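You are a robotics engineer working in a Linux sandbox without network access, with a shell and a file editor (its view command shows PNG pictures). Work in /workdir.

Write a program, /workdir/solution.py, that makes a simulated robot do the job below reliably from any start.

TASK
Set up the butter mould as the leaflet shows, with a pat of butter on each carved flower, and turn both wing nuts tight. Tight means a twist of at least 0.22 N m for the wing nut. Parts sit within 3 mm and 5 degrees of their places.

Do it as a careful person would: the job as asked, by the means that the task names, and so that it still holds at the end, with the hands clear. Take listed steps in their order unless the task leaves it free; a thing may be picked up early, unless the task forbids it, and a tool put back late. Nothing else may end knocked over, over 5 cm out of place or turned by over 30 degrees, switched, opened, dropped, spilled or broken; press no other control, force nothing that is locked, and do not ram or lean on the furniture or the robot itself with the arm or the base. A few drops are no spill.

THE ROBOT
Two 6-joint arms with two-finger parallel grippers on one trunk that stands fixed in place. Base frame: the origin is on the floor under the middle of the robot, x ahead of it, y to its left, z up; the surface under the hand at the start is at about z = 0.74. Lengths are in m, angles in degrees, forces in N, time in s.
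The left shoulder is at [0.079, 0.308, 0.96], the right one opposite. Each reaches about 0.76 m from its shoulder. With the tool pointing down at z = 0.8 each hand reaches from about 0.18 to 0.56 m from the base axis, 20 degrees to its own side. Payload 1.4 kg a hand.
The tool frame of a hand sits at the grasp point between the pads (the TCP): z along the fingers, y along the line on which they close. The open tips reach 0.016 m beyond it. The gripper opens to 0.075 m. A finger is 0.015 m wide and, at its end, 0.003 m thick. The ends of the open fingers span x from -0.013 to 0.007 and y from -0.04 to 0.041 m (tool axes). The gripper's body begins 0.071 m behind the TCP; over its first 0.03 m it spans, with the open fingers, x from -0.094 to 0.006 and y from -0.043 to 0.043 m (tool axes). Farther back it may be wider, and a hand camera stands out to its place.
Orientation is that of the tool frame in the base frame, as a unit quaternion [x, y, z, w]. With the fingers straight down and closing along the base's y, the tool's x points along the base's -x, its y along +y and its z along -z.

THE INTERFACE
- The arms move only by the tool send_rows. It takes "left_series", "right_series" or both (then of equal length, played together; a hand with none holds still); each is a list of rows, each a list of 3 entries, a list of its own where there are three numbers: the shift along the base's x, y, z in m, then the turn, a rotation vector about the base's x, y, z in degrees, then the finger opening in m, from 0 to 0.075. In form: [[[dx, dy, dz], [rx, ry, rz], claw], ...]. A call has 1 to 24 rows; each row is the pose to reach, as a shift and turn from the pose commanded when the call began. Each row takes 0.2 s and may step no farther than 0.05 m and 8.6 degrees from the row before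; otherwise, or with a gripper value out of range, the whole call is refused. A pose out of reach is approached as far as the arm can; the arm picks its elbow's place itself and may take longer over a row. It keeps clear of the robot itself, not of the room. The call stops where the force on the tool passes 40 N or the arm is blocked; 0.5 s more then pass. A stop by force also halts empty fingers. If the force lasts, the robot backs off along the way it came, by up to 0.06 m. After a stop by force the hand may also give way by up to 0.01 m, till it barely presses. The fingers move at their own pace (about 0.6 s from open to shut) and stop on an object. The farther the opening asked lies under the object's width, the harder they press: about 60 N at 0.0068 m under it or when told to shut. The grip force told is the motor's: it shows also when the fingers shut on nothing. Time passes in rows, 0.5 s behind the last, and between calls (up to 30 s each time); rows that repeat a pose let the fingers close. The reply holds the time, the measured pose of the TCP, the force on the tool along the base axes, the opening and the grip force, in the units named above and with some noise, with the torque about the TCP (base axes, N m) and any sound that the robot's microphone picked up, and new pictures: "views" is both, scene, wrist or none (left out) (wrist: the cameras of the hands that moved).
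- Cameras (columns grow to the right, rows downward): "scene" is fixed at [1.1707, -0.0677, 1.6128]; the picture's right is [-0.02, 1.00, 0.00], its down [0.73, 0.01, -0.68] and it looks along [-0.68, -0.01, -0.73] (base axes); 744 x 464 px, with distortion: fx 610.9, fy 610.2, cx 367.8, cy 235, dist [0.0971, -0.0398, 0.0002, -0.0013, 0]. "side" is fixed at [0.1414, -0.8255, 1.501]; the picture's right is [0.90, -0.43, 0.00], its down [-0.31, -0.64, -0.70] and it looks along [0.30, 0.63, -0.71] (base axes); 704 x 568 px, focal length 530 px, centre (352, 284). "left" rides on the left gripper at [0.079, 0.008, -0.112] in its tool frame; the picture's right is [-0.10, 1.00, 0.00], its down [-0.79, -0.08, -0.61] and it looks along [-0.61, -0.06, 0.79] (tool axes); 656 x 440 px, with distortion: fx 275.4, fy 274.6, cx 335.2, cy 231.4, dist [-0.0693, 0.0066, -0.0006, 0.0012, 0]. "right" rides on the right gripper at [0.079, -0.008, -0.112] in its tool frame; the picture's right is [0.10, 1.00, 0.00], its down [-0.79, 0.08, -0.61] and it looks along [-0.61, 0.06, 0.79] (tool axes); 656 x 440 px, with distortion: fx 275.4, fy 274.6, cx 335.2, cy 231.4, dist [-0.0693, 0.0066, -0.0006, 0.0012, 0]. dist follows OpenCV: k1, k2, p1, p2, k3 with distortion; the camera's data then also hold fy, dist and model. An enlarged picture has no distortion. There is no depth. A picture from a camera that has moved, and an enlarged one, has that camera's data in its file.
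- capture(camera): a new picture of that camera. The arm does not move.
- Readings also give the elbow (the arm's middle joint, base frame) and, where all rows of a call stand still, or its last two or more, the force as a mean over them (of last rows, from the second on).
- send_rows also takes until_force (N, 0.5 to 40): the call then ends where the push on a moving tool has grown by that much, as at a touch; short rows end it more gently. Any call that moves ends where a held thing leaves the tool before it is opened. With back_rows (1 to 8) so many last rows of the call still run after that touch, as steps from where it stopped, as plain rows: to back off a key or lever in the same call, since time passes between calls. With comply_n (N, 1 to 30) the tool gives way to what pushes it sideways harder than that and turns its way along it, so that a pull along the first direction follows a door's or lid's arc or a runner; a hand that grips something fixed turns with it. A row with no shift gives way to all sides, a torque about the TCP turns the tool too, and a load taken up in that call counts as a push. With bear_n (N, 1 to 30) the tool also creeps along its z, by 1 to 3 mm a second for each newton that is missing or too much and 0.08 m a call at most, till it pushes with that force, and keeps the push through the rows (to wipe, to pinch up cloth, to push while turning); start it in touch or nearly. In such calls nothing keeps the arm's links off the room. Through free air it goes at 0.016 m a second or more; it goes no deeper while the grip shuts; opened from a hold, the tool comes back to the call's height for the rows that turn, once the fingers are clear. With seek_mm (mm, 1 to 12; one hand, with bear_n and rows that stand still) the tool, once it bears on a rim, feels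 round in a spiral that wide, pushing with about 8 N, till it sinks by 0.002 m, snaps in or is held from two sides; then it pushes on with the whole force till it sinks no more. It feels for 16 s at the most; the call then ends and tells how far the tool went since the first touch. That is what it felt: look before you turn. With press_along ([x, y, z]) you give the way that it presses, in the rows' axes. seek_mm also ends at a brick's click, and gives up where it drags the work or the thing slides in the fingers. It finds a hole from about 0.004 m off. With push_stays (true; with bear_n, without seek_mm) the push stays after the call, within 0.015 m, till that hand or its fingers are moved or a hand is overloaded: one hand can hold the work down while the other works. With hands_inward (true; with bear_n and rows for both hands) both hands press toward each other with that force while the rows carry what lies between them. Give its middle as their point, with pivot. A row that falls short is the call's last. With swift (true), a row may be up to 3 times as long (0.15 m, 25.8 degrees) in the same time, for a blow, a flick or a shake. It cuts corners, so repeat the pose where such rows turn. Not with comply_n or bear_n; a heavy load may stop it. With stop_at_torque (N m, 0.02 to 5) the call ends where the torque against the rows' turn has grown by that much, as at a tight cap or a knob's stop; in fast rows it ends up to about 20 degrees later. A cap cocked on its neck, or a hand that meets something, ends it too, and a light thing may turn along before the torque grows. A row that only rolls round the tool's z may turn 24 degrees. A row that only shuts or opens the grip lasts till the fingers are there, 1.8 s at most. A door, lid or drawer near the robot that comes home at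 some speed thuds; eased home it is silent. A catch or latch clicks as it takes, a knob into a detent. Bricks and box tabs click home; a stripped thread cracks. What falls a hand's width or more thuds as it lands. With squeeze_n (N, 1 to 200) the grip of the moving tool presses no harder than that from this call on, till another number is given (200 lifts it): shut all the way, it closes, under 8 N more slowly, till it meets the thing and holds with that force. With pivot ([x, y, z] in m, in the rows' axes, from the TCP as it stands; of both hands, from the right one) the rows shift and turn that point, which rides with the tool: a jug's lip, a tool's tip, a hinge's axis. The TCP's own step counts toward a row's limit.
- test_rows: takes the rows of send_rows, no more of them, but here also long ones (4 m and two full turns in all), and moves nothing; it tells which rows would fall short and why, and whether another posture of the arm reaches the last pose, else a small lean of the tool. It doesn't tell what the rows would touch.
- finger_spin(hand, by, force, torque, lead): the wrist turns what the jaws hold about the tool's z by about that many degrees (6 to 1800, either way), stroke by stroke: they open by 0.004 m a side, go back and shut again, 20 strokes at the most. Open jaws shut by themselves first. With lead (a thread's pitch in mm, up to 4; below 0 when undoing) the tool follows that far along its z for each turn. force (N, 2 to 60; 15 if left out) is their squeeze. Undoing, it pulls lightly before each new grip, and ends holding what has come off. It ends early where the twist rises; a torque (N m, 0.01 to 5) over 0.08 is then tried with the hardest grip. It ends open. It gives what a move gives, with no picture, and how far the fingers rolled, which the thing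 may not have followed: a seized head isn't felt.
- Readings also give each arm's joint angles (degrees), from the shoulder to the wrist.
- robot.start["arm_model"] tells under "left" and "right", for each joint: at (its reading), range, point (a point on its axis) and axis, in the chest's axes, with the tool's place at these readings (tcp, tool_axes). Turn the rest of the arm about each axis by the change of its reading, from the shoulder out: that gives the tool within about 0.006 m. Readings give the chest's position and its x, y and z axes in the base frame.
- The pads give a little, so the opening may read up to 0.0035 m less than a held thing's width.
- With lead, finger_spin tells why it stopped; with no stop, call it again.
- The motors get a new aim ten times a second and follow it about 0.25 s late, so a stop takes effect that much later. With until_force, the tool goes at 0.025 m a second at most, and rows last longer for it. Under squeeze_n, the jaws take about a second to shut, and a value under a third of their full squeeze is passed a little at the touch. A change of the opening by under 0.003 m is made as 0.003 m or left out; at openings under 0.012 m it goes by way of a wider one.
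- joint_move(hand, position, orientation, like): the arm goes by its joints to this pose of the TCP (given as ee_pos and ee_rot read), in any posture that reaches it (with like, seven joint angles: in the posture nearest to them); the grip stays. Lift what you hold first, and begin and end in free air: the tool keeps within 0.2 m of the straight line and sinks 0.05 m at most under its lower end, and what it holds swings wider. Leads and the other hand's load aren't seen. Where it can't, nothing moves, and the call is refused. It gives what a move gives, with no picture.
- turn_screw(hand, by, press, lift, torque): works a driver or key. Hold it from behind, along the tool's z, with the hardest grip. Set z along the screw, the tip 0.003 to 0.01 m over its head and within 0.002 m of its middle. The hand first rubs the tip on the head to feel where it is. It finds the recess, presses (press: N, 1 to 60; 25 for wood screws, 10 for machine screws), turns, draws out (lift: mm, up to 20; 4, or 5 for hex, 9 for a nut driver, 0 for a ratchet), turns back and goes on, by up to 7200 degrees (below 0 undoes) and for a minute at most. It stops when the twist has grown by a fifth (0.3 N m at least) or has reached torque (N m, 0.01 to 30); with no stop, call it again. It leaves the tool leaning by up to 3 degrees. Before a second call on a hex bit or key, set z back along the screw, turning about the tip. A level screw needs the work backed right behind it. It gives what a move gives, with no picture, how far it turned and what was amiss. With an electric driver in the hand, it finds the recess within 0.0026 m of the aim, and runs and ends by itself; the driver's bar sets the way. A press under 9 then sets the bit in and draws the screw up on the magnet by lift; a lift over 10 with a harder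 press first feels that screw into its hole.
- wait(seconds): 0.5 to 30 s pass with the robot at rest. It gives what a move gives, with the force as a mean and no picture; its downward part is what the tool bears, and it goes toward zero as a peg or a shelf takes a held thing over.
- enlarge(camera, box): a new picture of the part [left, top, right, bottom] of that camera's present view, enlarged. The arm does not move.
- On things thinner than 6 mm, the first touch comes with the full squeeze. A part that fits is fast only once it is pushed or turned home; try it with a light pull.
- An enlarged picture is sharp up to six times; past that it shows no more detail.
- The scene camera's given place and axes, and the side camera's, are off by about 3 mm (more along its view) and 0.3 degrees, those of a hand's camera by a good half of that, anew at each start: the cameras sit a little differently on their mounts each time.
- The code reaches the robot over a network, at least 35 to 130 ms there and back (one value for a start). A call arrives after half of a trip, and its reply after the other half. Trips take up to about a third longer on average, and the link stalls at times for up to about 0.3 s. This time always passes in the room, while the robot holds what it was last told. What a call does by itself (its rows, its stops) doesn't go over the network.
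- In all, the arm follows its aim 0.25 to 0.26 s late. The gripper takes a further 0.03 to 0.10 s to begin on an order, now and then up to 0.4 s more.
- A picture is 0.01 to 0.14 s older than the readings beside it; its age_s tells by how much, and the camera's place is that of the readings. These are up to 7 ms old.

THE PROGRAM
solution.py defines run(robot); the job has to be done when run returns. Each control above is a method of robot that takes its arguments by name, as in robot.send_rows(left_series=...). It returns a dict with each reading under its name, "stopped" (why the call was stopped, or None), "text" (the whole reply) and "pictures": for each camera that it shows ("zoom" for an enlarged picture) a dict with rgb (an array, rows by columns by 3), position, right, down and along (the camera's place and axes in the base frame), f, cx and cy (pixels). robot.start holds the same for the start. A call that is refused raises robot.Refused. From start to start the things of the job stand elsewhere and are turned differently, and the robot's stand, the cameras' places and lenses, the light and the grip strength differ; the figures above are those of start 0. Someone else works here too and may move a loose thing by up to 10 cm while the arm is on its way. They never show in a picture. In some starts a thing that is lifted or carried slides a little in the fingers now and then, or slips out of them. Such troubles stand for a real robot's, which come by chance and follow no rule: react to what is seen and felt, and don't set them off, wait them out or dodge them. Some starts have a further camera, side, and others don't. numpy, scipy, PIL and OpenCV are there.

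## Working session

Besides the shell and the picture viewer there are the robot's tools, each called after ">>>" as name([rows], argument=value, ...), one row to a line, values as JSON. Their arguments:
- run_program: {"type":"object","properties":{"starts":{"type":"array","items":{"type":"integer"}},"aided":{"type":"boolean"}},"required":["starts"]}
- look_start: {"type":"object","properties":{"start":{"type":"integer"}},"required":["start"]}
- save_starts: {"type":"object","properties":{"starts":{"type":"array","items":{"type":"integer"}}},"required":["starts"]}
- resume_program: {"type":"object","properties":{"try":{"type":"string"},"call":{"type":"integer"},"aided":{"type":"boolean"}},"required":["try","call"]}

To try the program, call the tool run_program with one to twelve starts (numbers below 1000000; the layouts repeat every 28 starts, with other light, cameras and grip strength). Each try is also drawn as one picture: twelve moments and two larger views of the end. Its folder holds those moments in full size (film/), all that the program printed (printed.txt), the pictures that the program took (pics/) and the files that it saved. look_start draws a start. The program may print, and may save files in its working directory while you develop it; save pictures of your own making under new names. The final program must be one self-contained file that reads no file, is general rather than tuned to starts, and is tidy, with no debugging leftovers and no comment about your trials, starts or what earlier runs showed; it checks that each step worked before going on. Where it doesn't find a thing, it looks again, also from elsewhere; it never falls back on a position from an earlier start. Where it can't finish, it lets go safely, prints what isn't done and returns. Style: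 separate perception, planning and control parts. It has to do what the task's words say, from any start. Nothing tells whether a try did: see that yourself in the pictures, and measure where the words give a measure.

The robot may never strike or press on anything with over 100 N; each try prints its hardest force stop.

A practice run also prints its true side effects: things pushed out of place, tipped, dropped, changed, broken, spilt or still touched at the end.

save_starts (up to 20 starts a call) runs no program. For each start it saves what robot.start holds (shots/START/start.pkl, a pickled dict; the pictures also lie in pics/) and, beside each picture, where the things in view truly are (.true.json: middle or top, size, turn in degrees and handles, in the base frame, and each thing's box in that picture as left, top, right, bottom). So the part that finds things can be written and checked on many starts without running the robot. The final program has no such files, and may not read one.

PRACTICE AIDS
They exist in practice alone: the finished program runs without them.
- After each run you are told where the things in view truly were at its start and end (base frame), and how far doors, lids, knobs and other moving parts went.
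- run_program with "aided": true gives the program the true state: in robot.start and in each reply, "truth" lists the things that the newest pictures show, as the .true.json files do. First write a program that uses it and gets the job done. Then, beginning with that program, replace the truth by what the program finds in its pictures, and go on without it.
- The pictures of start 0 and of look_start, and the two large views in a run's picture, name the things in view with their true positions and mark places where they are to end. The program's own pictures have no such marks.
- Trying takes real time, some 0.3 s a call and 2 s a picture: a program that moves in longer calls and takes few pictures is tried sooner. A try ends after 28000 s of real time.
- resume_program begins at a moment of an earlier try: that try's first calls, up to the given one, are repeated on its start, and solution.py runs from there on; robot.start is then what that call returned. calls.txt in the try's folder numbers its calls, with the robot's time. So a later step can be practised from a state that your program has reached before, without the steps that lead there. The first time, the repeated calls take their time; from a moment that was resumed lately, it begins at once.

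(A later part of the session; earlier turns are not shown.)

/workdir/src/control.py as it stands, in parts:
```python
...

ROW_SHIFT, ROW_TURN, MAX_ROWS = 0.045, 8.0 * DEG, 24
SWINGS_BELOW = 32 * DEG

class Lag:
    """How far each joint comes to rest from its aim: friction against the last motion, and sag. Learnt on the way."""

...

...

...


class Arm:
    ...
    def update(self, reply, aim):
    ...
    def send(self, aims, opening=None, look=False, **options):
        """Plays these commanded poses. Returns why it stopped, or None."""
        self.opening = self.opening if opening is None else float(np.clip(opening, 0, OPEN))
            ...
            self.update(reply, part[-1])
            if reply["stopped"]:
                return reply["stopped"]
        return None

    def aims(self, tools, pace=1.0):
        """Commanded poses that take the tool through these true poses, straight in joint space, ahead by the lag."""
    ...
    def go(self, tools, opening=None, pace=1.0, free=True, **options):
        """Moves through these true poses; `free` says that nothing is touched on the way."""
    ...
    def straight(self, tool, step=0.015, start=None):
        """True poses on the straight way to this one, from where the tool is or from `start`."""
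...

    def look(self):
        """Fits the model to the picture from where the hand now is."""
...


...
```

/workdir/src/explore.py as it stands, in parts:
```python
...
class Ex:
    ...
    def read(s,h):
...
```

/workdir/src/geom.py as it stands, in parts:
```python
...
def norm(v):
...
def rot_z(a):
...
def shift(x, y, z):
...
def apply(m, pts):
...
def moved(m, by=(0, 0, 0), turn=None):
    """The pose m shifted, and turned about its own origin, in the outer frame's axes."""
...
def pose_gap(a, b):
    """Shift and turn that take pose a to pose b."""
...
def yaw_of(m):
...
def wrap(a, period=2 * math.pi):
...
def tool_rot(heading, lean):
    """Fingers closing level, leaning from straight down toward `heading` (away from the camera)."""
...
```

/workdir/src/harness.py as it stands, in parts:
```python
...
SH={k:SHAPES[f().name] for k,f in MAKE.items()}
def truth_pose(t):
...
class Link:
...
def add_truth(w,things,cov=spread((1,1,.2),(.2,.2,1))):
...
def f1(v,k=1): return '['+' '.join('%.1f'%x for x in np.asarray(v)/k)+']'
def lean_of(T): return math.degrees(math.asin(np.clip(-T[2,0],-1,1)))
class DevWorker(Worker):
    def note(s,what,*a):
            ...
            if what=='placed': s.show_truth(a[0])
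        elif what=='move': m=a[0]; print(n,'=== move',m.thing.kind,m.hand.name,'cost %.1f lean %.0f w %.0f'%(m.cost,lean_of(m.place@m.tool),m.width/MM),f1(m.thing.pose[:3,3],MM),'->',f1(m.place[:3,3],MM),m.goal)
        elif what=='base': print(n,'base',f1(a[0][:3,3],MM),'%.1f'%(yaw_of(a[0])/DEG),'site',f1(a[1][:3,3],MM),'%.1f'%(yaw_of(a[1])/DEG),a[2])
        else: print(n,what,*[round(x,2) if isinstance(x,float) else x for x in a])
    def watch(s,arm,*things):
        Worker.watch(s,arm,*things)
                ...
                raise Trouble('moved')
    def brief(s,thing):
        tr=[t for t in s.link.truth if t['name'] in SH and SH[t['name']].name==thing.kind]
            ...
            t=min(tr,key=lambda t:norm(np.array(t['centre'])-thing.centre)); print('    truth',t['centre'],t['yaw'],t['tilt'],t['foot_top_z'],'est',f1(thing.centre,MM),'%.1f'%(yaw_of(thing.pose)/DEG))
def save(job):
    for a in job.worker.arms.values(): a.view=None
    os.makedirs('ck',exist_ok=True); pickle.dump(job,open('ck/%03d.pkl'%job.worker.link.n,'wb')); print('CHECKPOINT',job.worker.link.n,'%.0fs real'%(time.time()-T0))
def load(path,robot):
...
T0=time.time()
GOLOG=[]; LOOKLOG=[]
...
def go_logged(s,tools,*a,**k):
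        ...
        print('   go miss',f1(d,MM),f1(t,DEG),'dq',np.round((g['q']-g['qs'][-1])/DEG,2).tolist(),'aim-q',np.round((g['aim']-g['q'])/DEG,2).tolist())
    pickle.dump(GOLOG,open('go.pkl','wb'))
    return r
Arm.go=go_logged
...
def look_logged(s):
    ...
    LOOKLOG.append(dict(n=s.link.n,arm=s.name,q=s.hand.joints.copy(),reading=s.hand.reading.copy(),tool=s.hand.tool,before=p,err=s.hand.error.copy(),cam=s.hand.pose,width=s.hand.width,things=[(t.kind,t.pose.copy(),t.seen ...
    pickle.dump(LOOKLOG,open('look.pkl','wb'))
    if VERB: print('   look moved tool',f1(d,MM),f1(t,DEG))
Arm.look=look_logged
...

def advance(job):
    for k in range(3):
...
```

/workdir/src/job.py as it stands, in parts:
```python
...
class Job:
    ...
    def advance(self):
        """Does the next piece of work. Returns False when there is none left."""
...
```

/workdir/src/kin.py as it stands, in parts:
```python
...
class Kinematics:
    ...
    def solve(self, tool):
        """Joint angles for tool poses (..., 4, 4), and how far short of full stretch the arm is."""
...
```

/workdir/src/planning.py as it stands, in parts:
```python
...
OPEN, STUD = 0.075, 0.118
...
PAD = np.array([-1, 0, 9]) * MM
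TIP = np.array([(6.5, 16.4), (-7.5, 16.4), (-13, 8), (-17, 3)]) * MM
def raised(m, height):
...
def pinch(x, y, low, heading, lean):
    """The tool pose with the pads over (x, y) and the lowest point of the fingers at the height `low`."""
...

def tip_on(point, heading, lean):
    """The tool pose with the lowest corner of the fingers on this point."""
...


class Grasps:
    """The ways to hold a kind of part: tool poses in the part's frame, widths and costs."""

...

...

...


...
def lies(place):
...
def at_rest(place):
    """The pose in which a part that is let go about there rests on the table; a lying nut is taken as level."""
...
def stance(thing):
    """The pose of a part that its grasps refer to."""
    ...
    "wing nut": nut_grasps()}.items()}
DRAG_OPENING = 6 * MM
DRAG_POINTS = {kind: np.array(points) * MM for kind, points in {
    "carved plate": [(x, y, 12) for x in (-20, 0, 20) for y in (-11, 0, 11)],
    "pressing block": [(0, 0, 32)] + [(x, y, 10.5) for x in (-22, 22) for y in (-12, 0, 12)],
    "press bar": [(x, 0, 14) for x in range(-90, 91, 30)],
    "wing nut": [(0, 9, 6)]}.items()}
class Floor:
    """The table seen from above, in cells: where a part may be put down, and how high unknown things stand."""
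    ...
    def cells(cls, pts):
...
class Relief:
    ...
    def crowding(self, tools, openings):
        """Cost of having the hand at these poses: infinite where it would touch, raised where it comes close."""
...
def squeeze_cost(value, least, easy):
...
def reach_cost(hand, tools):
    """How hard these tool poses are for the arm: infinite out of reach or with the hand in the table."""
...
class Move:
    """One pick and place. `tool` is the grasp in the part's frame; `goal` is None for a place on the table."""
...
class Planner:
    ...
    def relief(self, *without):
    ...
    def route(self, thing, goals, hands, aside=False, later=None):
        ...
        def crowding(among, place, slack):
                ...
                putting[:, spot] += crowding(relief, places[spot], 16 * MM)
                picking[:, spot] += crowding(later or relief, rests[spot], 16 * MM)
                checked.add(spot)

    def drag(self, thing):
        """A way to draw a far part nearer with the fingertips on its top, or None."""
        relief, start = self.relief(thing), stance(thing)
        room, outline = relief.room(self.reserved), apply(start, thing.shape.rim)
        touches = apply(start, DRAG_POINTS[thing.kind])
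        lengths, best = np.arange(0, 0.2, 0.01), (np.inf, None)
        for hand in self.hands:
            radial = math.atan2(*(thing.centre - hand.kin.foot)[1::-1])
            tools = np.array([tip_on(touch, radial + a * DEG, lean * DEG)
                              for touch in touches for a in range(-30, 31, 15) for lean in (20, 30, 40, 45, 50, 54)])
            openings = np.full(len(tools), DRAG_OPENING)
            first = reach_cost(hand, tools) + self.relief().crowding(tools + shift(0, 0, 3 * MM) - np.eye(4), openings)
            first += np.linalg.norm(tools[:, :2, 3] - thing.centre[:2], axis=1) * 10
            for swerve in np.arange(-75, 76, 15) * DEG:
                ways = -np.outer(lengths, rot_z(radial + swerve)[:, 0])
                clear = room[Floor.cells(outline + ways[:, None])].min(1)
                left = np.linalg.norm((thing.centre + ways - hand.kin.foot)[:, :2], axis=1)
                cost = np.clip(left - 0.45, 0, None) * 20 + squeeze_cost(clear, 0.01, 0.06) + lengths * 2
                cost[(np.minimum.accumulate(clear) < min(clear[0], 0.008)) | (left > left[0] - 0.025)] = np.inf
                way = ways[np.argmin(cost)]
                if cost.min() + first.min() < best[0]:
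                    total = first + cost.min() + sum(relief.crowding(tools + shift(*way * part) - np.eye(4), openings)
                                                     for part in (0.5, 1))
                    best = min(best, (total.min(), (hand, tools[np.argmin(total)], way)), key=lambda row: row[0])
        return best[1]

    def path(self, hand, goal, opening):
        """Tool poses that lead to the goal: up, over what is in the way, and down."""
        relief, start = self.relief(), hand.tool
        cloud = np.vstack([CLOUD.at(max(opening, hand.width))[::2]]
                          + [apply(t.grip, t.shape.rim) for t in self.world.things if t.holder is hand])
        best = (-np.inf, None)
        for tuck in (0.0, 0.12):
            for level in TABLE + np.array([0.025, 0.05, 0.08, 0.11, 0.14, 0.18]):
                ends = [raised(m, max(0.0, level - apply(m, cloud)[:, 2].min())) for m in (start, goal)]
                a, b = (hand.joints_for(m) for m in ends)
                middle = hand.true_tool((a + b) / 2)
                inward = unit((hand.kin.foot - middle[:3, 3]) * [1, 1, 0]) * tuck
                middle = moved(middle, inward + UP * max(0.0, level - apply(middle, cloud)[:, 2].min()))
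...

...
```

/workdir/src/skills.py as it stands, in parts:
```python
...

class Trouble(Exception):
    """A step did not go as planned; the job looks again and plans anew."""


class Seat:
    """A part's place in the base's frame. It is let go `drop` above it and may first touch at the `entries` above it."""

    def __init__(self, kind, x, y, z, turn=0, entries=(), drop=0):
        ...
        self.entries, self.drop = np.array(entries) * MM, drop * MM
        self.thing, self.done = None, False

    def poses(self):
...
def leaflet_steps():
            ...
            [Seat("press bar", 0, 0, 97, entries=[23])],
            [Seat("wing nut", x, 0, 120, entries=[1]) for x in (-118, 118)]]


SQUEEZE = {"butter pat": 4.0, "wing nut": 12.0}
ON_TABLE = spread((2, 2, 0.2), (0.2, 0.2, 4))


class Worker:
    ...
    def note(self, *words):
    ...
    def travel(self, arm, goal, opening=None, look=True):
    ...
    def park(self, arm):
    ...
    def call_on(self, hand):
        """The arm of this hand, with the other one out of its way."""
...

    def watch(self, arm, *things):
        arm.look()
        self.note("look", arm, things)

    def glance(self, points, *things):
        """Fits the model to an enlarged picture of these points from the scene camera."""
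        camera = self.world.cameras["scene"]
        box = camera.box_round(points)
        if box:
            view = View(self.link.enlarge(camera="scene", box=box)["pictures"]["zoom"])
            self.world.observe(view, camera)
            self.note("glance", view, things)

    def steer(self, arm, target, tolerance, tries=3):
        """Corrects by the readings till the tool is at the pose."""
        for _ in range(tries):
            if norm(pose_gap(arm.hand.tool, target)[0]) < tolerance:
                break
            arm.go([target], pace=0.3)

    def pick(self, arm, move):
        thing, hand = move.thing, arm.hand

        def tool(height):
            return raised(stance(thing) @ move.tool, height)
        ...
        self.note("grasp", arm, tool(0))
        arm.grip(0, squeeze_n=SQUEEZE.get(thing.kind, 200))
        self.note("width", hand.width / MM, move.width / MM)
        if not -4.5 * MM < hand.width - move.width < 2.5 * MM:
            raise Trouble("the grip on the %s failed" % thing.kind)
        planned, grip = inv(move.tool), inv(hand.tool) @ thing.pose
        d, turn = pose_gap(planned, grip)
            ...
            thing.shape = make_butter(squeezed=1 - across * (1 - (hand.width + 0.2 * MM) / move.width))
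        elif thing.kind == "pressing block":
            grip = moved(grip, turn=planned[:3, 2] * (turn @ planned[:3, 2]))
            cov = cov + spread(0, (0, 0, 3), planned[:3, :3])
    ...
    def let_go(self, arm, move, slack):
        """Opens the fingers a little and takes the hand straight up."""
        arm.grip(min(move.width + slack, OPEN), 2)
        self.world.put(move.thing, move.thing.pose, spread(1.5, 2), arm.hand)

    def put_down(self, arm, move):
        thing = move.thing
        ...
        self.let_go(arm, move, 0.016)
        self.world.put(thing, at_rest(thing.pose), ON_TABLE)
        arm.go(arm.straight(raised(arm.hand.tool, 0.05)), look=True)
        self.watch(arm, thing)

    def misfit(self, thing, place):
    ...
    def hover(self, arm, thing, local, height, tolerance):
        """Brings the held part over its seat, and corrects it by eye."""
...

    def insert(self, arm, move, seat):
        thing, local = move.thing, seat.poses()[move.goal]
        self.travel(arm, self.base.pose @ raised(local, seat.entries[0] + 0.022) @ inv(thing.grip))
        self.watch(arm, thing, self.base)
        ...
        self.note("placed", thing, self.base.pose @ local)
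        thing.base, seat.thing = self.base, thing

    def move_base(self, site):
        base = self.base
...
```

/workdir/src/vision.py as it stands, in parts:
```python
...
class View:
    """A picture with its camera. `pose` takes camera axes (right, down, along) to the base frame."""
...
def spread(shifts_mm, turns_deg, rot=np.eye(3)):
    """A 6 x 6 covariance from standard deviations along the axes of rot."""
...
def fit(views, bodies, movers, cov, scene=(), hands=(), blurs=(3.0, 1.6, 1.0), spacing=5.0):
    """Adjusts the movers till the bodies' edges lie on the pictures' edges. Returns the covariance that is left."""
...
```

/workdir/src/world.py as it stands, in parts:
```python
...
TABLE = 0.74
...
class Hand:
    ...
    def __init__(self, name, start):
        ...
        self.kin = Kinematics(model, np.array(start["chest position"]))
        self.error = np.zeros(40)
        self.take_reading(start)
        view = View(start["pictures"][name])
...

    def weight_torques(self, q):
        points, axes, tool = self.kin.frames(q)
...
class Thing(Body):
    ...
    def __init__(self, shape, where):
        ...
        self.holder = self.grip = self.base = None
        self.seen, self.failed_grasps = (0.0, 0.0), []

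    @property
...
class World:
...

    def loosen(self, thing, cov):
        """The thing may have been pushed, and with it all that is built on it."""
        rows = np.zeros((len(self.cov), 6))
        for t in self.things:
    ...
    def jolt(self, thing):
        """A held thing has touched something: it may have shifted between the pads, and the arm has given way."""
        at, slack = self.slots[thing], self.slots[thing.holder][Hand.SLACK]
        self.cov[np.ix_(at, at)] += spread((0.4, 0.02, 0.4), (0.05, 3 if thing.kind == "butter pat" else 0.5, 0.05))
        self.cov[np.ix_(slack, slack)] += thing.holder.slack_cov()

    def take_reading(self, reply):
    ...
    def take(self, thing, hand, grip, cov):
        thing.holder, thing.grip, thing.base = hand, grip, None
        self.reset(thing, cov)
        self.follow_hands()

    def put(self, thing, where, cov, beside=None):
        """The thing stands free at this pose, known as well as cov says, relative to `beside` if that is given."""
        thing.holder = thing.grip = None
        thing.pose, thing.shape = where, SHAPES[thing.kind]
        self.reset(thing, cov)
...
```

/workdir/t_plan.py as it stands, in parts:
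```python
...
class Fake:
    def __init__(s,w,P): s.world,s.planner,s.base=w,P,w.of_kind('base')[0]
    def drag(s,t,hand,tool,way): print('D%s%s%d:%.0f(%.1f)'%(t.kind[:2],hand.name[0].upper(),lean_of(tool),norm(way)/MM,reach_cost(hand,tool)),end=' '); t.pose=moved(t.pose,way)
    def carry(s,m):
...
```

```bash
cd /workdir; python - <<'E'
p='src/planning.py'; s=open(p).read()
s=s.replace('''                picking[:, spot] += crowding(later or relief, rests[spot], 16 * MM)
''','''                picking[:, spot] += np.maximum(*(crowding(among, rests[spot], 16 * MM) for among in (relief, later or relief)))
''')
s=s.replace('''                    total = first + cost.min() + sum(relief.crowding(tools + shift(*way * part) - np.eye(4), openings)
                                                     for part in (0.5, 1))
''','''                    total = first + cost.min()
                    for on_way in (tools + shift(*way * part) - np.eye(4) for part in (0.5, 1)):
                        total += (reach_cost(hand, on_way) + relief.crowding(on_way, openings)) / 2
''').replace("np.arange(0, 0.2, 0.01), (np.inf","np.arange(0, 0.155, 0.01), (np.inf")
open(p,'w').write(s)
E
(python t_plan.py 0 1 5 13 > /tmp/a.txt 2>&1 &  python t_plan.py 11 15 16 17 18 > /tmp/b.txt 2>&1; wait); cat /tmp/a.txt /tmp/b.txt | cut -c1-300;  python mont.py v/a.png 2 744 shots/18/pics/000_scene.png shots/11/pics/000_scene.png;  python lay.py | grep -A1 '== 18' | tail -1
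```

```text
0 ~prl0.1 ~prr0.0 DwiL29:130(1.0) ~wil_1.1 ~wil0.0 DwiR29:70(0.0) BASE [320.0 -30.0] -90 0.073 ~wir_0.2 ~wir0.0 caR20:1.0 DcaL49:150(0.2) DcaR40:150(0.0) .............6s
1 ~wil_0.2 ~wir0.0 ~wil0.6 BASE [380.0 90.0] -80 0.023 caR29:1.1 DcaL49:150(0.0) caL29:1.7 ............3s
5 ~wir0.0 ~wil_0.0 ~wil0.0 BASE [350.0 45.0] 90 0.0 ..............3s
13 ~prr0.1 ~wir0.4 ~wil_0.6 ~wil1.0 BASE [440.0 15.0] -90 0.0 caR40:1.5 DcaL29:70(0.8) DcaL29:30(0.0) caL20:1.7 ........prR40:0.8 ...4s
11 ~wil0.2 ~wir0.0 BASE [410.0 15.0] -80 0.0 caR20:0.7 DcaL49:150(1.8) ~cal0.9 caL29:1.7 ........prR40:0.7 ...3s
15 ~prr0.0 ~wil0.0 ~wir0.1 BASE [380.0 15.0] 100 0.0 .DcaL54:140(0.3) .............3s
16 ~wir0.0 ~wir0.0 DprR54:150(1.5) BASE [380.0 -60.0] -90 0.0 ......crL29:0.7 ...prR29:0.6 ...3s
17 ~wir_0.0 ~wil0.0 ~wir0.1 BASE [410.0 15.0] 90 0.023 DcaL29:60(0.0) caL20:2.8 DcaR49:130(1.6) caR29:1.9 ...........wiL0:2.9 6s
18 ~prr0.3 ~wil0.0 DwiR40:130(0.1) ~wir_0.0 ~wir0.0 BASE [425.0 45.0] -80 0.0 caR20:1.0 FAIL no way to fetch a carved plate 3s
butter pat 0.46,-0.18,0.762 y-6; butter pat 0.45,-0.27,0.762 y-6; butter slate 0.46,-0.22,0.744 y-96; carved plate 0.76,0.39,0.746 y-94; carved plate 0.47,-0.38,0.746 y41; mould base 0.51,0.04,0.800 y-89; press bar 0.35,-0.21,0.747 y95; pressing block 0.39,0.15,0.756 y-139; pressing block 0.69,-0.34,0.756 y83; wing nut 0.37,-0.01,0.749 y-106 t90; wing nut 0.69,-0.21,0.749 y127 t90
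```

View /workdir/v/a.png

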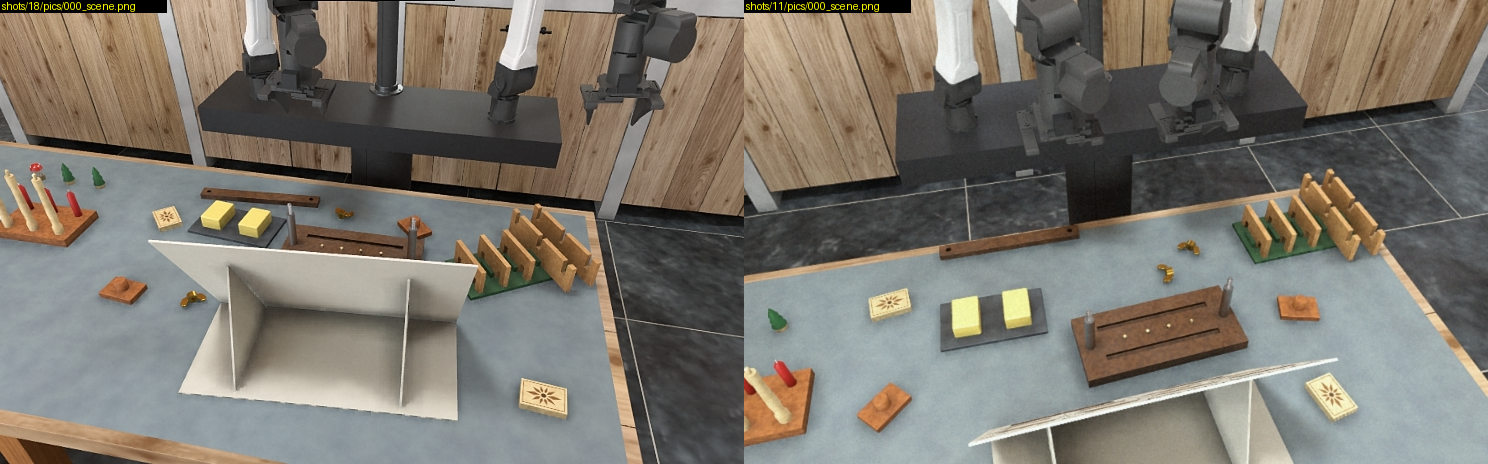

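```bash
cd /workdir; python - <<'E'
p='src/planning.py'; s=open(p).read()
a=s.index('def tip_on('); b=s.index('class Grasps:')
s=s[:a]+'''def tips_on(points, rots):
    """Tool poses with these orientations and the lowest corner of the shut fingers on the points."""
    corners = np.array([(x, y, z) for x, z in TIP for y in (-3 * MM, 3 * MM)]) @ rots.transpose(0, 2, 1)
    lowest = np.exp(-(corners[..., 2:] - corners[..., 2:].min(1, keepdims=True)) / (0.1 * MM))
    tools = np.tile(np.eye(4), (len(rots), 1, 1))
    tools[:, :3, :3], tools[:, :3, 3] = rots, points - (corners * lowest).sum(1) / lowest.sum(1)
    return tools


'''+s[b:]
a=s.index('    def drag(self'); b=s.index('    def path(self')
s=s[:a]+'''    def drag(self, thing):
        """A way to draw a far part nearer with the fingertips on its top: hand, tool poses and shift; or None."""
        start, relief, whole = stance(thing), self.relief(thing), self.relief()
        room, outline = relief.room(self.reserved), apply(start, thing.shape.rim)
        lengths, best = np.arange(0, 0.155, 0.01), (np.inf, None)
        for hand in self.hands:
            radial = math.atan2(*(thing.centre - hand.kin.foot)[1::-1])
            turns = np.array([(a, lean, roll) for a in range(-30, 31, 15) for lean in (15, 25, 35, 42, 48, 54)
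                              for roll in (-80, -45, 0, 45, 80)]) * DEG
            rots = np.array([[tool_rot(radial + a, lean - less * DEG) @ rot_z(roll) for less in (0, 5, 10, 20)]
                             for a, lean, roll in turns])
            points = np.repeat(apply(start, DRAG_POINTS[thing.kind]), len(turns), 0)
            rots, turns = (np.concatenate([v] * len(DRAG_POINTS[thing.kind])) for v in (rots, turns))

            def cost_at(among, pts, at):
                tools = tips_on(pts, at)
                return reach_cost(hand, tools) + among.crowding(tools + shift(0, 0, 2 * MM) - np.eye(4), np.zeros(len(at)))

            first = cost_at(whole, points, rots[:, 0]) + 0.4 * np.abs(turns[:, 2])
            first += np.linalg.norm((points - thing.centre)[:, :2], axis=1) * (8 if thing.kind == "press bar" else 20)
            keep = np.argsort(first)[:40]
            first, points, rots = first[keep], points[keep], rots[keep]
            for swerve in np.arange(-75, 76, 15) * DEG:
                ways = -np.outer(lengths, rot_z(radial + swerve)[:, 0])
                clear = room[Floor.cells(outline + ways[:, None])].min(1)
                left = np.linalg.norm((thing.centre + ways - hand.kin.foot)[:, :2], axis=1)
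                cost = np.clip(left - 0.47, 0, None) * 20 + squeeze_cost(clear, 0.01, 0.06) + lengths * 2
                cost[(np.minimum.accumulate(clear) < min(clear[0], 0.008)) | (left > left[0] - 0.025)] = np.inf
                for way, way_cost in zip(ways, cost):
                    for middle, end in ((0, 0), (1, 2), (2, 3)) * int(way_cost + first[0] < best[0]):
                        total = first + way_cost + 0.1 * middle + (cost_at(relief, points + way / 2, rots[:, middle])
                                                                   + cost_at(relief, points + way, rots[:, end])) / 2
                        i = np.argmin(total)
                        tools = tips_on(points[i] + np.outer([0, 0.5, 1], way), rots[i, [0, middle, end]])
                        best = min(best, (total[i], (hand, tools, way)), key=lambda row: row[0])
        return best[1]

'''+s[b:]
s=s.replace("DRAG_OPENING = 6 * MM\n","")
open(p,'w').write(s)
p='t_plan.py'; s=open(p).read()
s=s.replace("def drag(s,t,hand,tool,way): print('D%s%s%d:%.0f(%.1f)'%(t.kind[:2],hand.name[0].upper(),lean_of(tool),norm(way)/MM,reach_cost(hand,tool)),end=' ')","def drag(s,t,hand,tools,way): print('D%s%s%d/r%d:%.0f(%.1f)'%(t.kind[:2],hand.name[0].upper(),math.acos(-tools[0][2,2])/DEG,hand.kin.solve(tools[0])[0][5]/DEG,norm(way)/MM,reach_cost(hand,tools[0])),end=' ')")
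open(p,'w').write(s)
E
(python t_plan.py 0 1 2 9 10 13 > /tmp/a.txt 2>&1 &  python t_plan.py 11 15 16 17 18 > /tmp/b.txt 2>&1; wait); cat /tmp/a.txt /tmp/b.txt | cut -c1-300
```

```text
0 ~prl0.1 ~prr0.0 DwiL35/r0:130(0.0) ~wil_1.1 ~wil0.0 DwiR42/r-13:70(0.0) BASE [320.0 -30.0] -90 0.073 ~wir_0.2 ~wir0.0 caR20:1.0 DcaL54/r-23:140(0.1) DcaR42/r0:150(0.0) .............7s
1 ~wil_0.2 ~wir0.0 ~wil0.6 BASE [380.0 90.0] -80 0.023 caR29:1.1 DcaL54/r0:150(0.0) caL29:1.7 ............3s
2 ~prr0.0 ~wil0.6 ~wil0.0 BASE [305.0 15.0] 90 0.0 .DcaL42/r-13:130(0.0) .............3s
9 DwiR42/r-13:120(0.0) ~wir0.0 ~wil0.0 BASE [395.0 0.0] -90 0.0 ..........prL40:0.7 ..wiL0:0.8 2s
10 ~wil0.6 ~wir0.0 BASE [365.0 30.0] -100 0.0 .DcaR48/r-12:150(0.1) .............2s
13 ~prr0.1 ~wir0.4 ~wil_0.6 ~wil1.0 BASE [440.0 15.0] -90 0.0 caR40:1.5 DcaL25/r-70:70(1.0) DcaL25/r0:30(0.1) caL20:1.7 ........prR40:0.8 ...3s
11 ~wil0.2 ~wir0.0 BASE [410.0 15.0] -80 0.0 caR20:0.7 DcaL54/r-22:150(1.8) DcaL42/r-27:70(0.0) caL20:0.9 ........prR40:0.7 ...3s
15 ~prr0.0 ~wil0.0 ~wir0.1 BASE [380.0 15.0] 100 0.0 .DcaL54/r23:150(0.3) .............3s
16 ~wir0.0 ~wir0.0 DprR54/r88:150(0.1) BASE [380.0 -60.0] -90 0.0 ......crL29:0.7 ...prR29:0.6 ...2s
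17 ~wir_0.0 ~wil0.0 ~wir0.1 BASE [410.0 15.0] 90 0.023 DcaL35/r28:60(0.0) caL20:2.8 DcaR54/r10:150(0.5) caR29:1.7 ...........wiL0:2.9 5s
18 ~prr0.3 ~wil0.0 DwiR42/r0:130(0.0) ~wir_0.0 ~wir0.0 BASE [425.0 45.0] -80 0.0 caR20:1.0 DcaL54/r9:130(1.1) DcaL25/r-71:80(0.2) caL20:2.0 ........prR40:0.9 ...4s
```

```bash
cd /workdir; python - <<'E'
p='src/control.py'; s=open(p).read()
s=s.replace('''class Lag:''','''class Trouble(Exception):
    """A step did not go as planned; the job makes things safe, looks again and plans anew."""


class Lag:''',1)
s=s.replace('''ROW_SHIFT, ROW_TURN, MAX_ROWS = 0.045, 8.0 * DEG, 24''','''ROW_SHIFT, ROW_TURN, MAX_ROWS = 0.045, 8.4 * DEG, 24''')
s=s.replace('''            if reply["stopped"]:
                return reply["stopped"]
        return None

    def aims(''','''            if reply["stopped"] and "torque" in reply["stopped"]:
                return reply["stopped"]
            if reply["stopped"] or self.hand.has_lost_load():
                raise Trouble(reply["stopped"] or "the part has left the fingers")
        return None

    def aims(''')
s=s.replace('''"""Plays these commanded poses. Returns why it stopped, or None."""''','''"""Plays these commanded poses. Returns whether the torque that was asked for stopped it."""''')
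s=s.replace('''            if reply["stopped"] and "torque" in reply["stopped"]:
                return reply["stopped"]''','''            if "torque grew" in (reply["stopped"] or ""):
                return True''').replace('''"the part has left the fingers")
        return None''','''"the part has left the fingers")
        return False''')
s=s.replace('''        if reply["stopped"]:
            return reply["stopped"]
    return None
''','''        if reply["stopped"]:
            raise Trouble(reply["stopped"])
''')
s=s.replace('''    def look(self):''','''    def rest(self):
        self.send([self.aim] * 2, look=True)

    def look(self):''')
open(p,'w').write(s)

p='src/world.py'; s=open(p).read()
s=s.replace('''        self.error = np.zeros(40)
''','''        self.error, self.load, self.load_width = np.zeros(40), None, 0.0
''')
s=s.replace('''    def weight_torques(''','''    def has_lost_load(self):
        return self.load is not None and self.width < self.load_width - 4 * MM

    def weight_torques(''')
s=s.replace('''        thing.holder, thing.grip, thing.base = hand, grip, None
''','''        thing.holder, thing.grip, thing.base = hand, grip, None
        hand.load, hand.load_width = thing, hand.width
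''')
s=s.replace('''        thing.holder = thing.grip = None
        thing.pose, thing.shape''','''        if thing.holder:
            thing.holder.load = None
        thing.holder = thing.grip = None
        thing.pose, thing.shape''')
s=s.replace('''    def loosen(self, thing, cov):
        """The thing may have been pushed, and with it all that is built on it."""
''','''    def state(self):
        return self.cov.copy(), [(item, {k: v.copy() for k, v in vars(item).items() if k in ("pose", "grip", "error")
                                         and v is not None}) for item in self.slots]

    def restore(self, state):
        self.cov = state[0].copy()
        for item, values in state[1]:
            vars(item).update({k: v.copy() for k, v in values.items()})

    def loosen(self, thing, cov):
        """The thing may have been pushed, and with it all that is built on it. A held one may have slid."""
''')
s=s.replace('''        at, slack = self.slots[thing], self.slots[thing.holder][Hand.SLACK]
        self.cov[np.ix_(at, at)] += spread((0.4, 0.02, 0.4), (0.05, 3 if thing.kind == "butter pat" else 0.5, 0.05))
        self.cov[np.ix_(slack, slack)] += thing.holder.slack_cov()
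''','''        self.loosen(thing, spread((0.4, 0.02, 0.4), (0.05, 3 if thing.kind == "butter pat" else 0.5, 0.05)))
        self.slacken(thing.holder, 1)

    def slacken(self, hand, times):
        slack = self.slots[hand][Hand.SLACK]
        self.cov[np.ix_(slack, slack)] += hand.slack_cov() * times
''')
s=s.replace('''        self.seen, self.failed_grasps = (0.0, 0.0), []
''','''        self.seen, self.failed_grasps, self.strikes = (0.0, 0.0), [], 0

    def fits(self, least=0.62):
        """Whether the last picture agreed with the pose, or showed too little of the thing to tell."""
        return self.seen[0] > least or self.seen[1] < 10
''')
open(p,'w').write(s)

p='src/skills.py'; s=open(p).read()
a=s.index('class Trouble'); b=s.index('class Seat')
s=s[:a]+'''class Lost(Trouble):
    def __init__(self, thing):
        super().__init__("a %s is not where it was" % thing.kind)
        self.thing = thing


'''+s[b:]
s=s.replace('''[Seat("wing nut", x, 0, 120, entries=[1]) for x''','''[Seat("wing nut", x, 0, 118, entries=[2]) for x''')
s=s.replace('''SQUEEZE = {"butter pat": 4.0, "wing nut": 12.0}
ON_TABLE = spread((2, 2, 0.2), (0.2, 0.2, 4))
''','''NUT_DOWN, TIGHT = 0.111, 0.48
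BOSS_GRASP = pinch(0, 0, 3.5 * MM, 0, 0)


def squeeze_for(move):
    if move.thing.kind == "wing nut":
        return 10 if lies(move.thing.pose) else 25
    return 4 if move.thing.kind == "butter pat" else 200


def resting_doubt(thing, place, shift_mm, turn_deg):
    """The covariance of a thing that rests on the table; a lying nut may also roll onto a wing."""
    cov = spread((shift_mm, shift_mm, 0.2), (0.2, 0.2, turn_deg))
    return cov + spread(0, (0, 0, 12), place[:3, :3]) if thing.kind == "wing nut" and lies(place) else cov
''')
a=s.index('    def watch(self'); b=s.index('    def glance(')
s=s[:a]+'''    def watch(self, arm, *things):
        """Looks from the hand, and once more with less trust in the model if one of these things does not fit."""
        state = self.world.state()
        arm.look()
        self.note("look", arm, things)
        doubtful = [t for t in things if not t.fits()]
        if doubtful:
            self.world.restore(state)
            arm.rest()
            self.world.slacken(arm.hand, 9)
            for t in doubtful:
                if t.holder:
                    self.world.loosen(t, spread((5, 0.5, 5), (2, 12, 2)))
                else:
                    self.world.loosen(t, spread(3, 4) if t.base else resting_doubt(t, t.pose, 8, 8))
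            state = self.world.state()
            arm.look()
            self.note("look", arm, things)
            for t in things:
                if not t.fits(0.4 if t.holder or t.base or t is self.base else 0.62):
                    self.world.restore(state)
                    raise Lost(t)

'''+s[b:]
s=s.replace('''        arm.grip(0, squeeze_n=SQUEEZE.get(thing.kind, 200))''','''        arm.grip(0, squeeze_n=squeeze_for(move))''')
s=s.replace('''        if not -4.5 * MM < hand.width - move.width < 2.5 * MM:
''','''        if not -4.5 * MM < hand.width - move.width < 2.5 * MM:
            thing.failed_grasps.append((hand, move.tool))
''')
s=s.replace('''        elif thing.kind == "pressing block":
            grip = moved''','''        elif move.width in (SHAPES["pressing block"].rods[0, 1] * 2, 18 * MM):
            grip = moved''') if False else s
s=s.replace('''        elif thing.kind == "pressing block":
            grip = moved''','''        elif thing.kind == "pressing block" or (thing.kind == "wing nut" and not touching):
            grip = moved''')
s=s.replace('''        self.world.put(thing, at_rest(thing.pose), ON_TABLE)
        arm.go(arm.straight(raised(arm.hand.tool, 0.05)), look=True)
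        self.watch(arm, thing)
''','''        rest = at_rest(thing.pose)
        self.world.put(thing, rest, resting_doubt(thing, rest, 2.5, 5), arm.hand)
        arm.go(arm.straight(raised(arm.hand.tool, 0.05)), look=True)
        self.watch(arm, thing)

    def carry(self, move):
        arm = self.call_on(move.hand)
        self.note("move", move)
        self.pick(arm, move)
        if not move.goal:
            self.put_down(arm, move)
        elif move.thing.kind == "wing nut":
            self.start_nut(arm, move)
        else:
            self.insert(arm, move)

    def drag(self, thing, hand, tools, way):
        """Puts the shut fingertips on a part and draws it over the table."""
        arm, planned = self.call_on(hand), thing.centre
        self.note("drag", thing.kind, hand.name, thing.centre / MM, way / MM)

        def tool(i, height):
            return moved(tools[i], (thing.centre - planned) * [1, 1, 0] + UP * height)

        self.travel(arm, tool(0, 0.035))
        self.watch(arm, thing)
        arm.go(arm.straight(tool(0, 0.01)), 0, squeeze_n=15, look=True)
        self.watch(arm, thing)
        path = [tool(0, 0.01)]
        for i in range(3):
            path += arm.straight(tool(i, -0.008), 0.008, path[-1])
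        arm.go(path, free=False, look=True)
        there = moved(thing.pose, (hand.tool - tool(2, 0))[:3, 3] * [1, 1, 0] + way)
        self.world.put(thing, there, resting_doubt(thing, there, 8, 15))
        arm.go(arm.straight(raised(hand.tool, 0.04)), 0.06, look=True)
        self.watch(arm, thing)
''')
s=s.replace('''    def insert(self, arm, move, seat):
        thing, local = move.thing, seat.poses()[move.goal]
''','''    def insert(self, arm, move):
        thing, (seat, local) = move.thing, move.goal
''')
s=s.replace('''        thing.base, seat.thing = self.base, thing

''','''        thing.base, seat.thing, seat.done = self.base, thing, True

    def on_stud(self, seat, yaw, height):
        return pose(rot_z(yaw), apply(self.base.pose, [*seat.pose[:2, 3], height]))

    def stroke_ends(self, hand, seat, grasp):
        """The nut's turn with the wrist wound back, and at the end of a stroke, which leaves room for tightening."""
        ends = []
        for roll in (-102 * DEG, 78 * DEG):
            yaw = math.atan2(*(self.on_stud(seat, 0, 0)[:3, 3] - hand.kin.foot)[1::-1]) - roll
            yaw -= math.atan2(-grasp[0, 1], grasp[1, 1])
            for _ in range(4):
                yaw += wrap(hand.joints_for(self.on_stud(seat, yaw, NUT_DOWN) @ grasp)[5] - roll)
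            ends.append(yaw)
        return ends

    def turn(self, arm, seat, grasp, start, end, height, **options):
        yaws = np.linspace(start, end, int(abs(end - start) / (7.9 * DEG)) + 2)[1:]
        return arm.go([self.on_stud(seat, yaw, height) @ grasp for yaw in yaws], **options)

    def start_nut(self, arm, move):
        """Sets the nut on its stud and gives it a first turn, till a light pull no longer lifts it."""
        thing, seat, hand = move.thing, move.goal[0], arm.hand
        rest = seat.pose[2, 3]
        for attempt in range(4):
            first, last = self.stroke_ends(hand, seat, inv(thing.grip))
            local = inv(self.base.pose) @ self.on_stud(seat, first, rest)
            self.travel(arm, self.base.pose @ raised(local, 0.022) @ inv(thing.grip))
            self.watch(arm, thing, self.base)
            self.hover(arm, thing, local, 0.009, 2 * MM)
            self.glance(apply(thing.pose, thing.shape.corners), thing, self.base)
            self.hover(arm, thing, local, 0.005, 0.8 * MM)
            arm.go(arm.straight(self.base.pose @ raised(local, -0.004) @ inv(thing.grip), 0.002), free=False)
            self.turn(arm, seat, inv(thing.grip), first, last, rest - 0.004, free=False, stop_at_torque=0.15)
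            low = hand.tool
            arm.go(arm.straight(raised(low, 0.009), 0.003), free=False)
            self.note("pull", (hand.tool[2, 3] - low[2, 3]) / MM, hand.force)
            if hand.tool[2, 3] - low[2, 3] < 0.004:
                arm.go([low], free=False)
                arm.grip(0.06, 2)
                self.world.put(thing, self.on_stud(seat, yaw_of(thing.pose), rest), spread((0.3, 0.3, 1), (0.5, 0.5, 8)), self.base)
                thing.base, seat.thing, seat.hand = self.base, thing, hand
                return
        raise Trouble("the wing nut does not take the thread")

    def screw_down(self, seat):
        """Turns a nut down its stud, half a turn at a time, and then tight."""
        thing, hand, arm = seat.thing, seat.hand, self.call_on(seat.hand)
        first, last = self.stroke_ends(hand, seat, BOSS_GRASP)

        def height():
            return float(np.clip((inv(self.base.pose) @ thing.pose)[2, 3], NUT_DOWN, seat.pose[2, 3]))

        def wound_back():
            return first - (first - yaw_of(thing.pose)) % math.pi

        def turned():
            return (first + last) / 2 + wrap(yaw_of(hand.tool @ inv(BOSS_GRASP)) - (first + last) / 2)

        if norm(apply(hand.tool, PAD) - thing.centre) > 0.008:
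            self.travel(arm, self.on_stud(seat, wound_back(), height() + 0.03) @ BOSS_GRASP, 0.06)
            self.watch(arm, thing, self.base)
            arm.go(arm.straight(self.on_stud(seat, wound_back(), height()) @ BOSS_GRASP, 0.008))
        for stroke in range(22):
            for _ in range(3):
                self.turn(arm, seat, BOSS_GRASP, turned(), wound_back(), height(), look=True)
                self.watch(arm, thing, self.base)
                if abs(wrap(wound_back() - turned(), math.pi)) < 12 * DEG:
                    break
            arm.grip(0, squeeze_n=30)
            start, stopped = turned(), False
            if abs(hand.width - 17 * MM) < 4 * MM:
                stopped = self.turn(arm, seat, BOSS_GRASP, start, last, height() - 1.5 * MM, free=False, stop_at_torque=0.13)
            self.note("stroke", thing, seat, height() / MM, hand.width / MM, stopped, hand.torque[2])
            seat.done = stopped and height() < NUT_DOWN + 2.5 * MM and self.tighten(arm, seat, turned())
            arm.grip(0.06)
            there = moved(self.on_stud(seat, yaw_of(thing.pose), height()), turn=UP * (turned() - start))
            self.world.put(thing, there, spread((0.3, 0.3, 0.8), (0.3, 0.3, 12)), self.base)
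            if seat.done:
                arm.go(arm.straight(raised(hand.tool, 0.04), 0.01), look=True)
                self.watch(arm, thing, self.base)
                return
        raise Trouble("the wing nut does not come tight")

    def tighten(self, arm, seat, yaw):
        """Turns on in small steps till the wrist shows the twist, with a margin for its friction."""
        arm.grip(0, 2, squeeze_n=200)
        for step in range(1, 12):
            arm.go([self.on_stud(seat, yaw - step * 3 * DEG, NUT_DOWN) @ BOSS_GRASP] * 2, free=False)
            self.note("twist", arm.hand.torque[2])
            if arm.hand.torque[2] > TIGHT or arm.hand.joints[5] > 110 * DEG:
                break
        tight = arm.hand.torque[2] > TIGHT
        arm.go([arm.hand.tool], free=False)
        return tight

''')
open(p,'w').write(s)

p='src/job.py'; s=open(p).read()
s+='''
    def recover(self, trouble):
        """Gets the hands free and clear, and the model right."""
        lost = [trouble.thing] if isinstance(trouble, Lost) else []
        for hand, arm in self.worker.arms.items():
            if hand.has_lost_load():
                lost.append(hand.load)
                self.world.put(hand.load, at_rest(hand.load.pose), spread(30, 30))
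        for hand, arm in self.worker.arms.items():
            if hand.load:
                self.worker.set_aside(arm)
            else:
                self.worker.withdraw(arm)
        for thing in lost:
            if not thing.holder:
                self.find_again(thing)
'''
open(p,'w').write(s)
p='src/skills.py'; s=open(p).read()
s=s.replace('''    def drag(self, thing''','''    def withdraw(self, arm):
        """Opens an empty hand a little and lifts it, if it is down among the things."""
        if arm.hand.tool[2, 3] < TABLE + 0.17:
            arm.go([arm.hand.tool], min(arm.hand.width + 0.012, OPEN), free=False)
            arm.go(arm.straight(raised(arm.hand.tool, 0.05), 0.01))

    def set_aside(self, arm):
        """Lifts what the hand holds clear and puts it on the table."""
        arm.go(arm.straight(raised(arm.hand.tool, 0.03), 0.006))
        self.put_down(arm, self.planner.aside(arm.hand))

    def drag(self, thing''')
s=s.replace('''        arm.grip(min(move.width + slack, OPEN), 2)
        self.world.put(move.thing, move.thing.pose, spread(1.5, 2), arm.hand)
''','''        self.world.put(move.thing, move.thing.pose, spread(1.5, 2), arm.hand)
        arm.grip(min(move.width + slack, OPEN), 2)
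''')
s=s.replace('''                arm.go([low], free=False)
                arm.grip(0.06, 2)
                self.world.put(thing, self.on_stud(seat, yaw_of(thing.pose), rest), spread((0.3, 0.3, 1), (0.5, 0.5, 8)), self.base)
                thing.base, seat.thing, seat.hand = self.base, thing, hand
''','''                arm.go([low], free=False)
                there = self.on_stud(seat, yaw_of(thing.pose), rest)
                self.world.put(thing, there, spread((0.3, 0.3, 1), (0.5, 0.5, 8)), self.base)
                thing.base, seat.thing, seat.hand = self.base, thing, hand
                arm.grip(0.06, 2)
''')
s=s.replace("self.thing, self.done = None, False","self.thing, self.hand, self.done = None, None, False")
open(p,'w').write(s)
p='src/planning.py'; s=open(p).read()
s=s.replace('''    def drag(self, thing):''','''    def aside(self, hand):
        """The move that puts what the hand holds on the table, as it is held."""
        thing, relief = hand.load, self.relief()
        spots, costs = self.spots(thing, relief)
        tools = spots @ inv(thing.grip)
        costs = costs + np.minimum(reach_cost(hand, tools), 50)
        few = np.argsort(costs)[:60]
        best = few[np.argmin(costs[few] + np.minimum(relief.crowding(tools[few], np.full(len(few), OPEN)), 20))]
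        return Move(costs[best], 0.0, thing, hand, inv(thing.grip), hand.width + 2 * MM, spots[best], None)

    def drag(self, thing):''')
open(p,'w').write(s)

p='src/harness.py'; s=open(p).read()
a=s.index('    def watch(s,arm,*things):'); b=s.index('    def brief(')
s=s[:a]+s[b:]
s=s.replace("        elif what=='base':","""        elif what=='stroke':
            t=min((t for t in s.link.truth if t['name']=='wing nut'),key=lambda t:norm(t['centre']-a[0].centre),default=None)
            print(n,'stroke h%.1f w%.1f'%(a[2],a[3]),a[4],a[5],'yaw %.0f %.2f'%(yaw_of(a[0].pose)/DEG,a[0].seen[0]),t and (t['yaw'],round(t['foot_top_z'][0]/MM-740)))
        elif what=='base':""")
s=s.replace("f1(m.place[:3,3],MM),m.goal)","f1(m.place[:3,3],MM),bool(m.goal))")
a=s.index('def advance(job)')
s=s[:a]+'''class DevJob(Job):
    def find_again(s,t):
        l=s.worker.link; tr=[]
        for c in ('scene','left','right'):
            l.capture(camera=c); tr+=[x for x in l.truth if x['name'] in SH and SH[x['name']].name==t.kind]
        others=[o for o in s.world.of_kind(t.kind) if o is not t]
        tr=[x for x in tr if all(norm(np.array(x['centre'])-o.centre)>.012 for o in others)]
        x=min(tr,key=lambda x:norm(np.array(x['centre'])-t.centre)); p=truth_pose(x)
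        p=min((p@pose(rot_z(a)) for a in ((0,) if t.kind=='wing nut' else (0,math.pi))),key=lambda p:norm(pose_gap(p,t.pose)[1]))
        print('CHEAT refind',t.kind,f1(t.pose[:3,3],MM),'->',f1(p[:3,3],MM),x['yaw'],x['tilt'],x['foot_top_z']); s.world.put(t,p,resting_doubt(t,p,2,4))
        if x['tilt']>20 and t.kind!='wing nut': raise SystemExit('tipped')
def work(job,steps=100):
    troubles=0
    for k in range(steps):
        try:
            if not job.advance(): break
        except Trouble as e:
            print('[%d] TROUBLE'%job.worker.link.n,e); troubles+=1
            if troubles>8: return
            try: job.recover(e)
            except Trouble as e: print('TROUBLE in recovery',e)
        save(job)
    for arm in job.worker.arms.values(): job.worker.park(arm)
'''
s=s.replace("print('CHECKPOINT',job.worker.link.n,'%.0fs real'%(time.time()-T0))","print('CK',job.worker.link.n,'%.0fs real'%(time.time()-T0))")
s=s.replace("    pickle.dump(GOLOG,open('go.pkl','wb'))\n","").replace("    pickle.dump(LOOKLOG,open('look.pkl','wb'))\n","")
s=s.replace("def save(job):\n","def save(job):\n    pickle.dump(GOLOG,open('go.pkl','wb')); pickle.dump(LOOKLOG,open('look.pkl','wb'))\n")
open(p,'w').write(s)
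E
cat runs/011_start3/solution.py; grep -n "ON_TABLE" src/*.py; python -c "
import pickle; r=pickle.load(open('runs/011_start3/start.pkl','rb')); print([ (t['name'],t['centre'],t['yaw']) for t in r['truth'] if t['name'] not in ('long side','cross board')])"
```

```text
import sys; sys.path.insert(0,'/workdir/src')
from harness import *
def run(robot):
    pickle.dump(robot.start,open('start.pkl','wb'))
    link=Link(robot); w=World(robot.start); fl=add_truth(w,robot.start['truth'])
    for h,H in w.hands.items(): w.observe(View(robot.start['pictures'][h]),H)
    job=Job(DevWorker(link,w,Planner(w,fl)))
    for i in range(5): advance(job)
    W=job.worker; seat=job.steps[1][0]; t=w.of_kind('long side')[0]
    move=job.route(t,[seat],W.base.pose); arm=W.call_on(move.hand)
    W.pick(arm,move); job.move=move
    W.travel(arm,W.base.pose@raised(seat.poses()[move.goal],.04)@inv(t.grip)); W.watch(arm,t)
    save(job)
[('mould base', [0.481, -0.015, 0.8], -87.0), ('carved plate', [0.542, 0.42, 0.746], -51.0), ('butter pat', [0.366, -0.286, 0.762], -1.0), ('pressing block', [0.528, 0.28, 0.756], -10.0), ('carved plate', [0.518, -0.24, 0.746], 33.0), ('butter pat', [0.365, -0.372, 0.762], -1.0), ('pressing block', [0.595, -0.492, 0.756], -109.0), ('press bar', [0.259, -0.282, 0.747], -98.0), ('wing nut', [0.358, 0.015, 0.749], 55.0), ('wing nut', [0.284, 0.021, 0.749], -166.0), ('board stand', [0.36, 0.306, 0.75], -99.0)]
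```

```bash
cd /workdir; cat > solution.py <<'E'
import sys; sys.path.insert(0,'/workdir/src')
from harness import *
def run(robot):
    pickle.dump(robot.start,open('start.pkl','wb'))
    link=Link(robot); w=World(robot.start); fl=add_truth(w,robot.start['truth'])
    for h,H in w.hands.items(): w.observe(View(robot.start['pictures'][h]),H)
    job=DevJob(DevWorker(link,w,Planner(w,fl)))
    work(job)
    print('\n'*3+'.'*1500)
E
export OMP_NUM_THREADS=1; head -3 src/harness.py; sed -i '1s/^/import os\nos.environ.setdefault("OPENBLAS_NUM_THREADS","1")\n/' src/harness.py; python -c "
import sys; sys.path.insert(0,'src'); import harness"
```

```text
import pickle, time, os, json, sys
from job import *
import world as W
```

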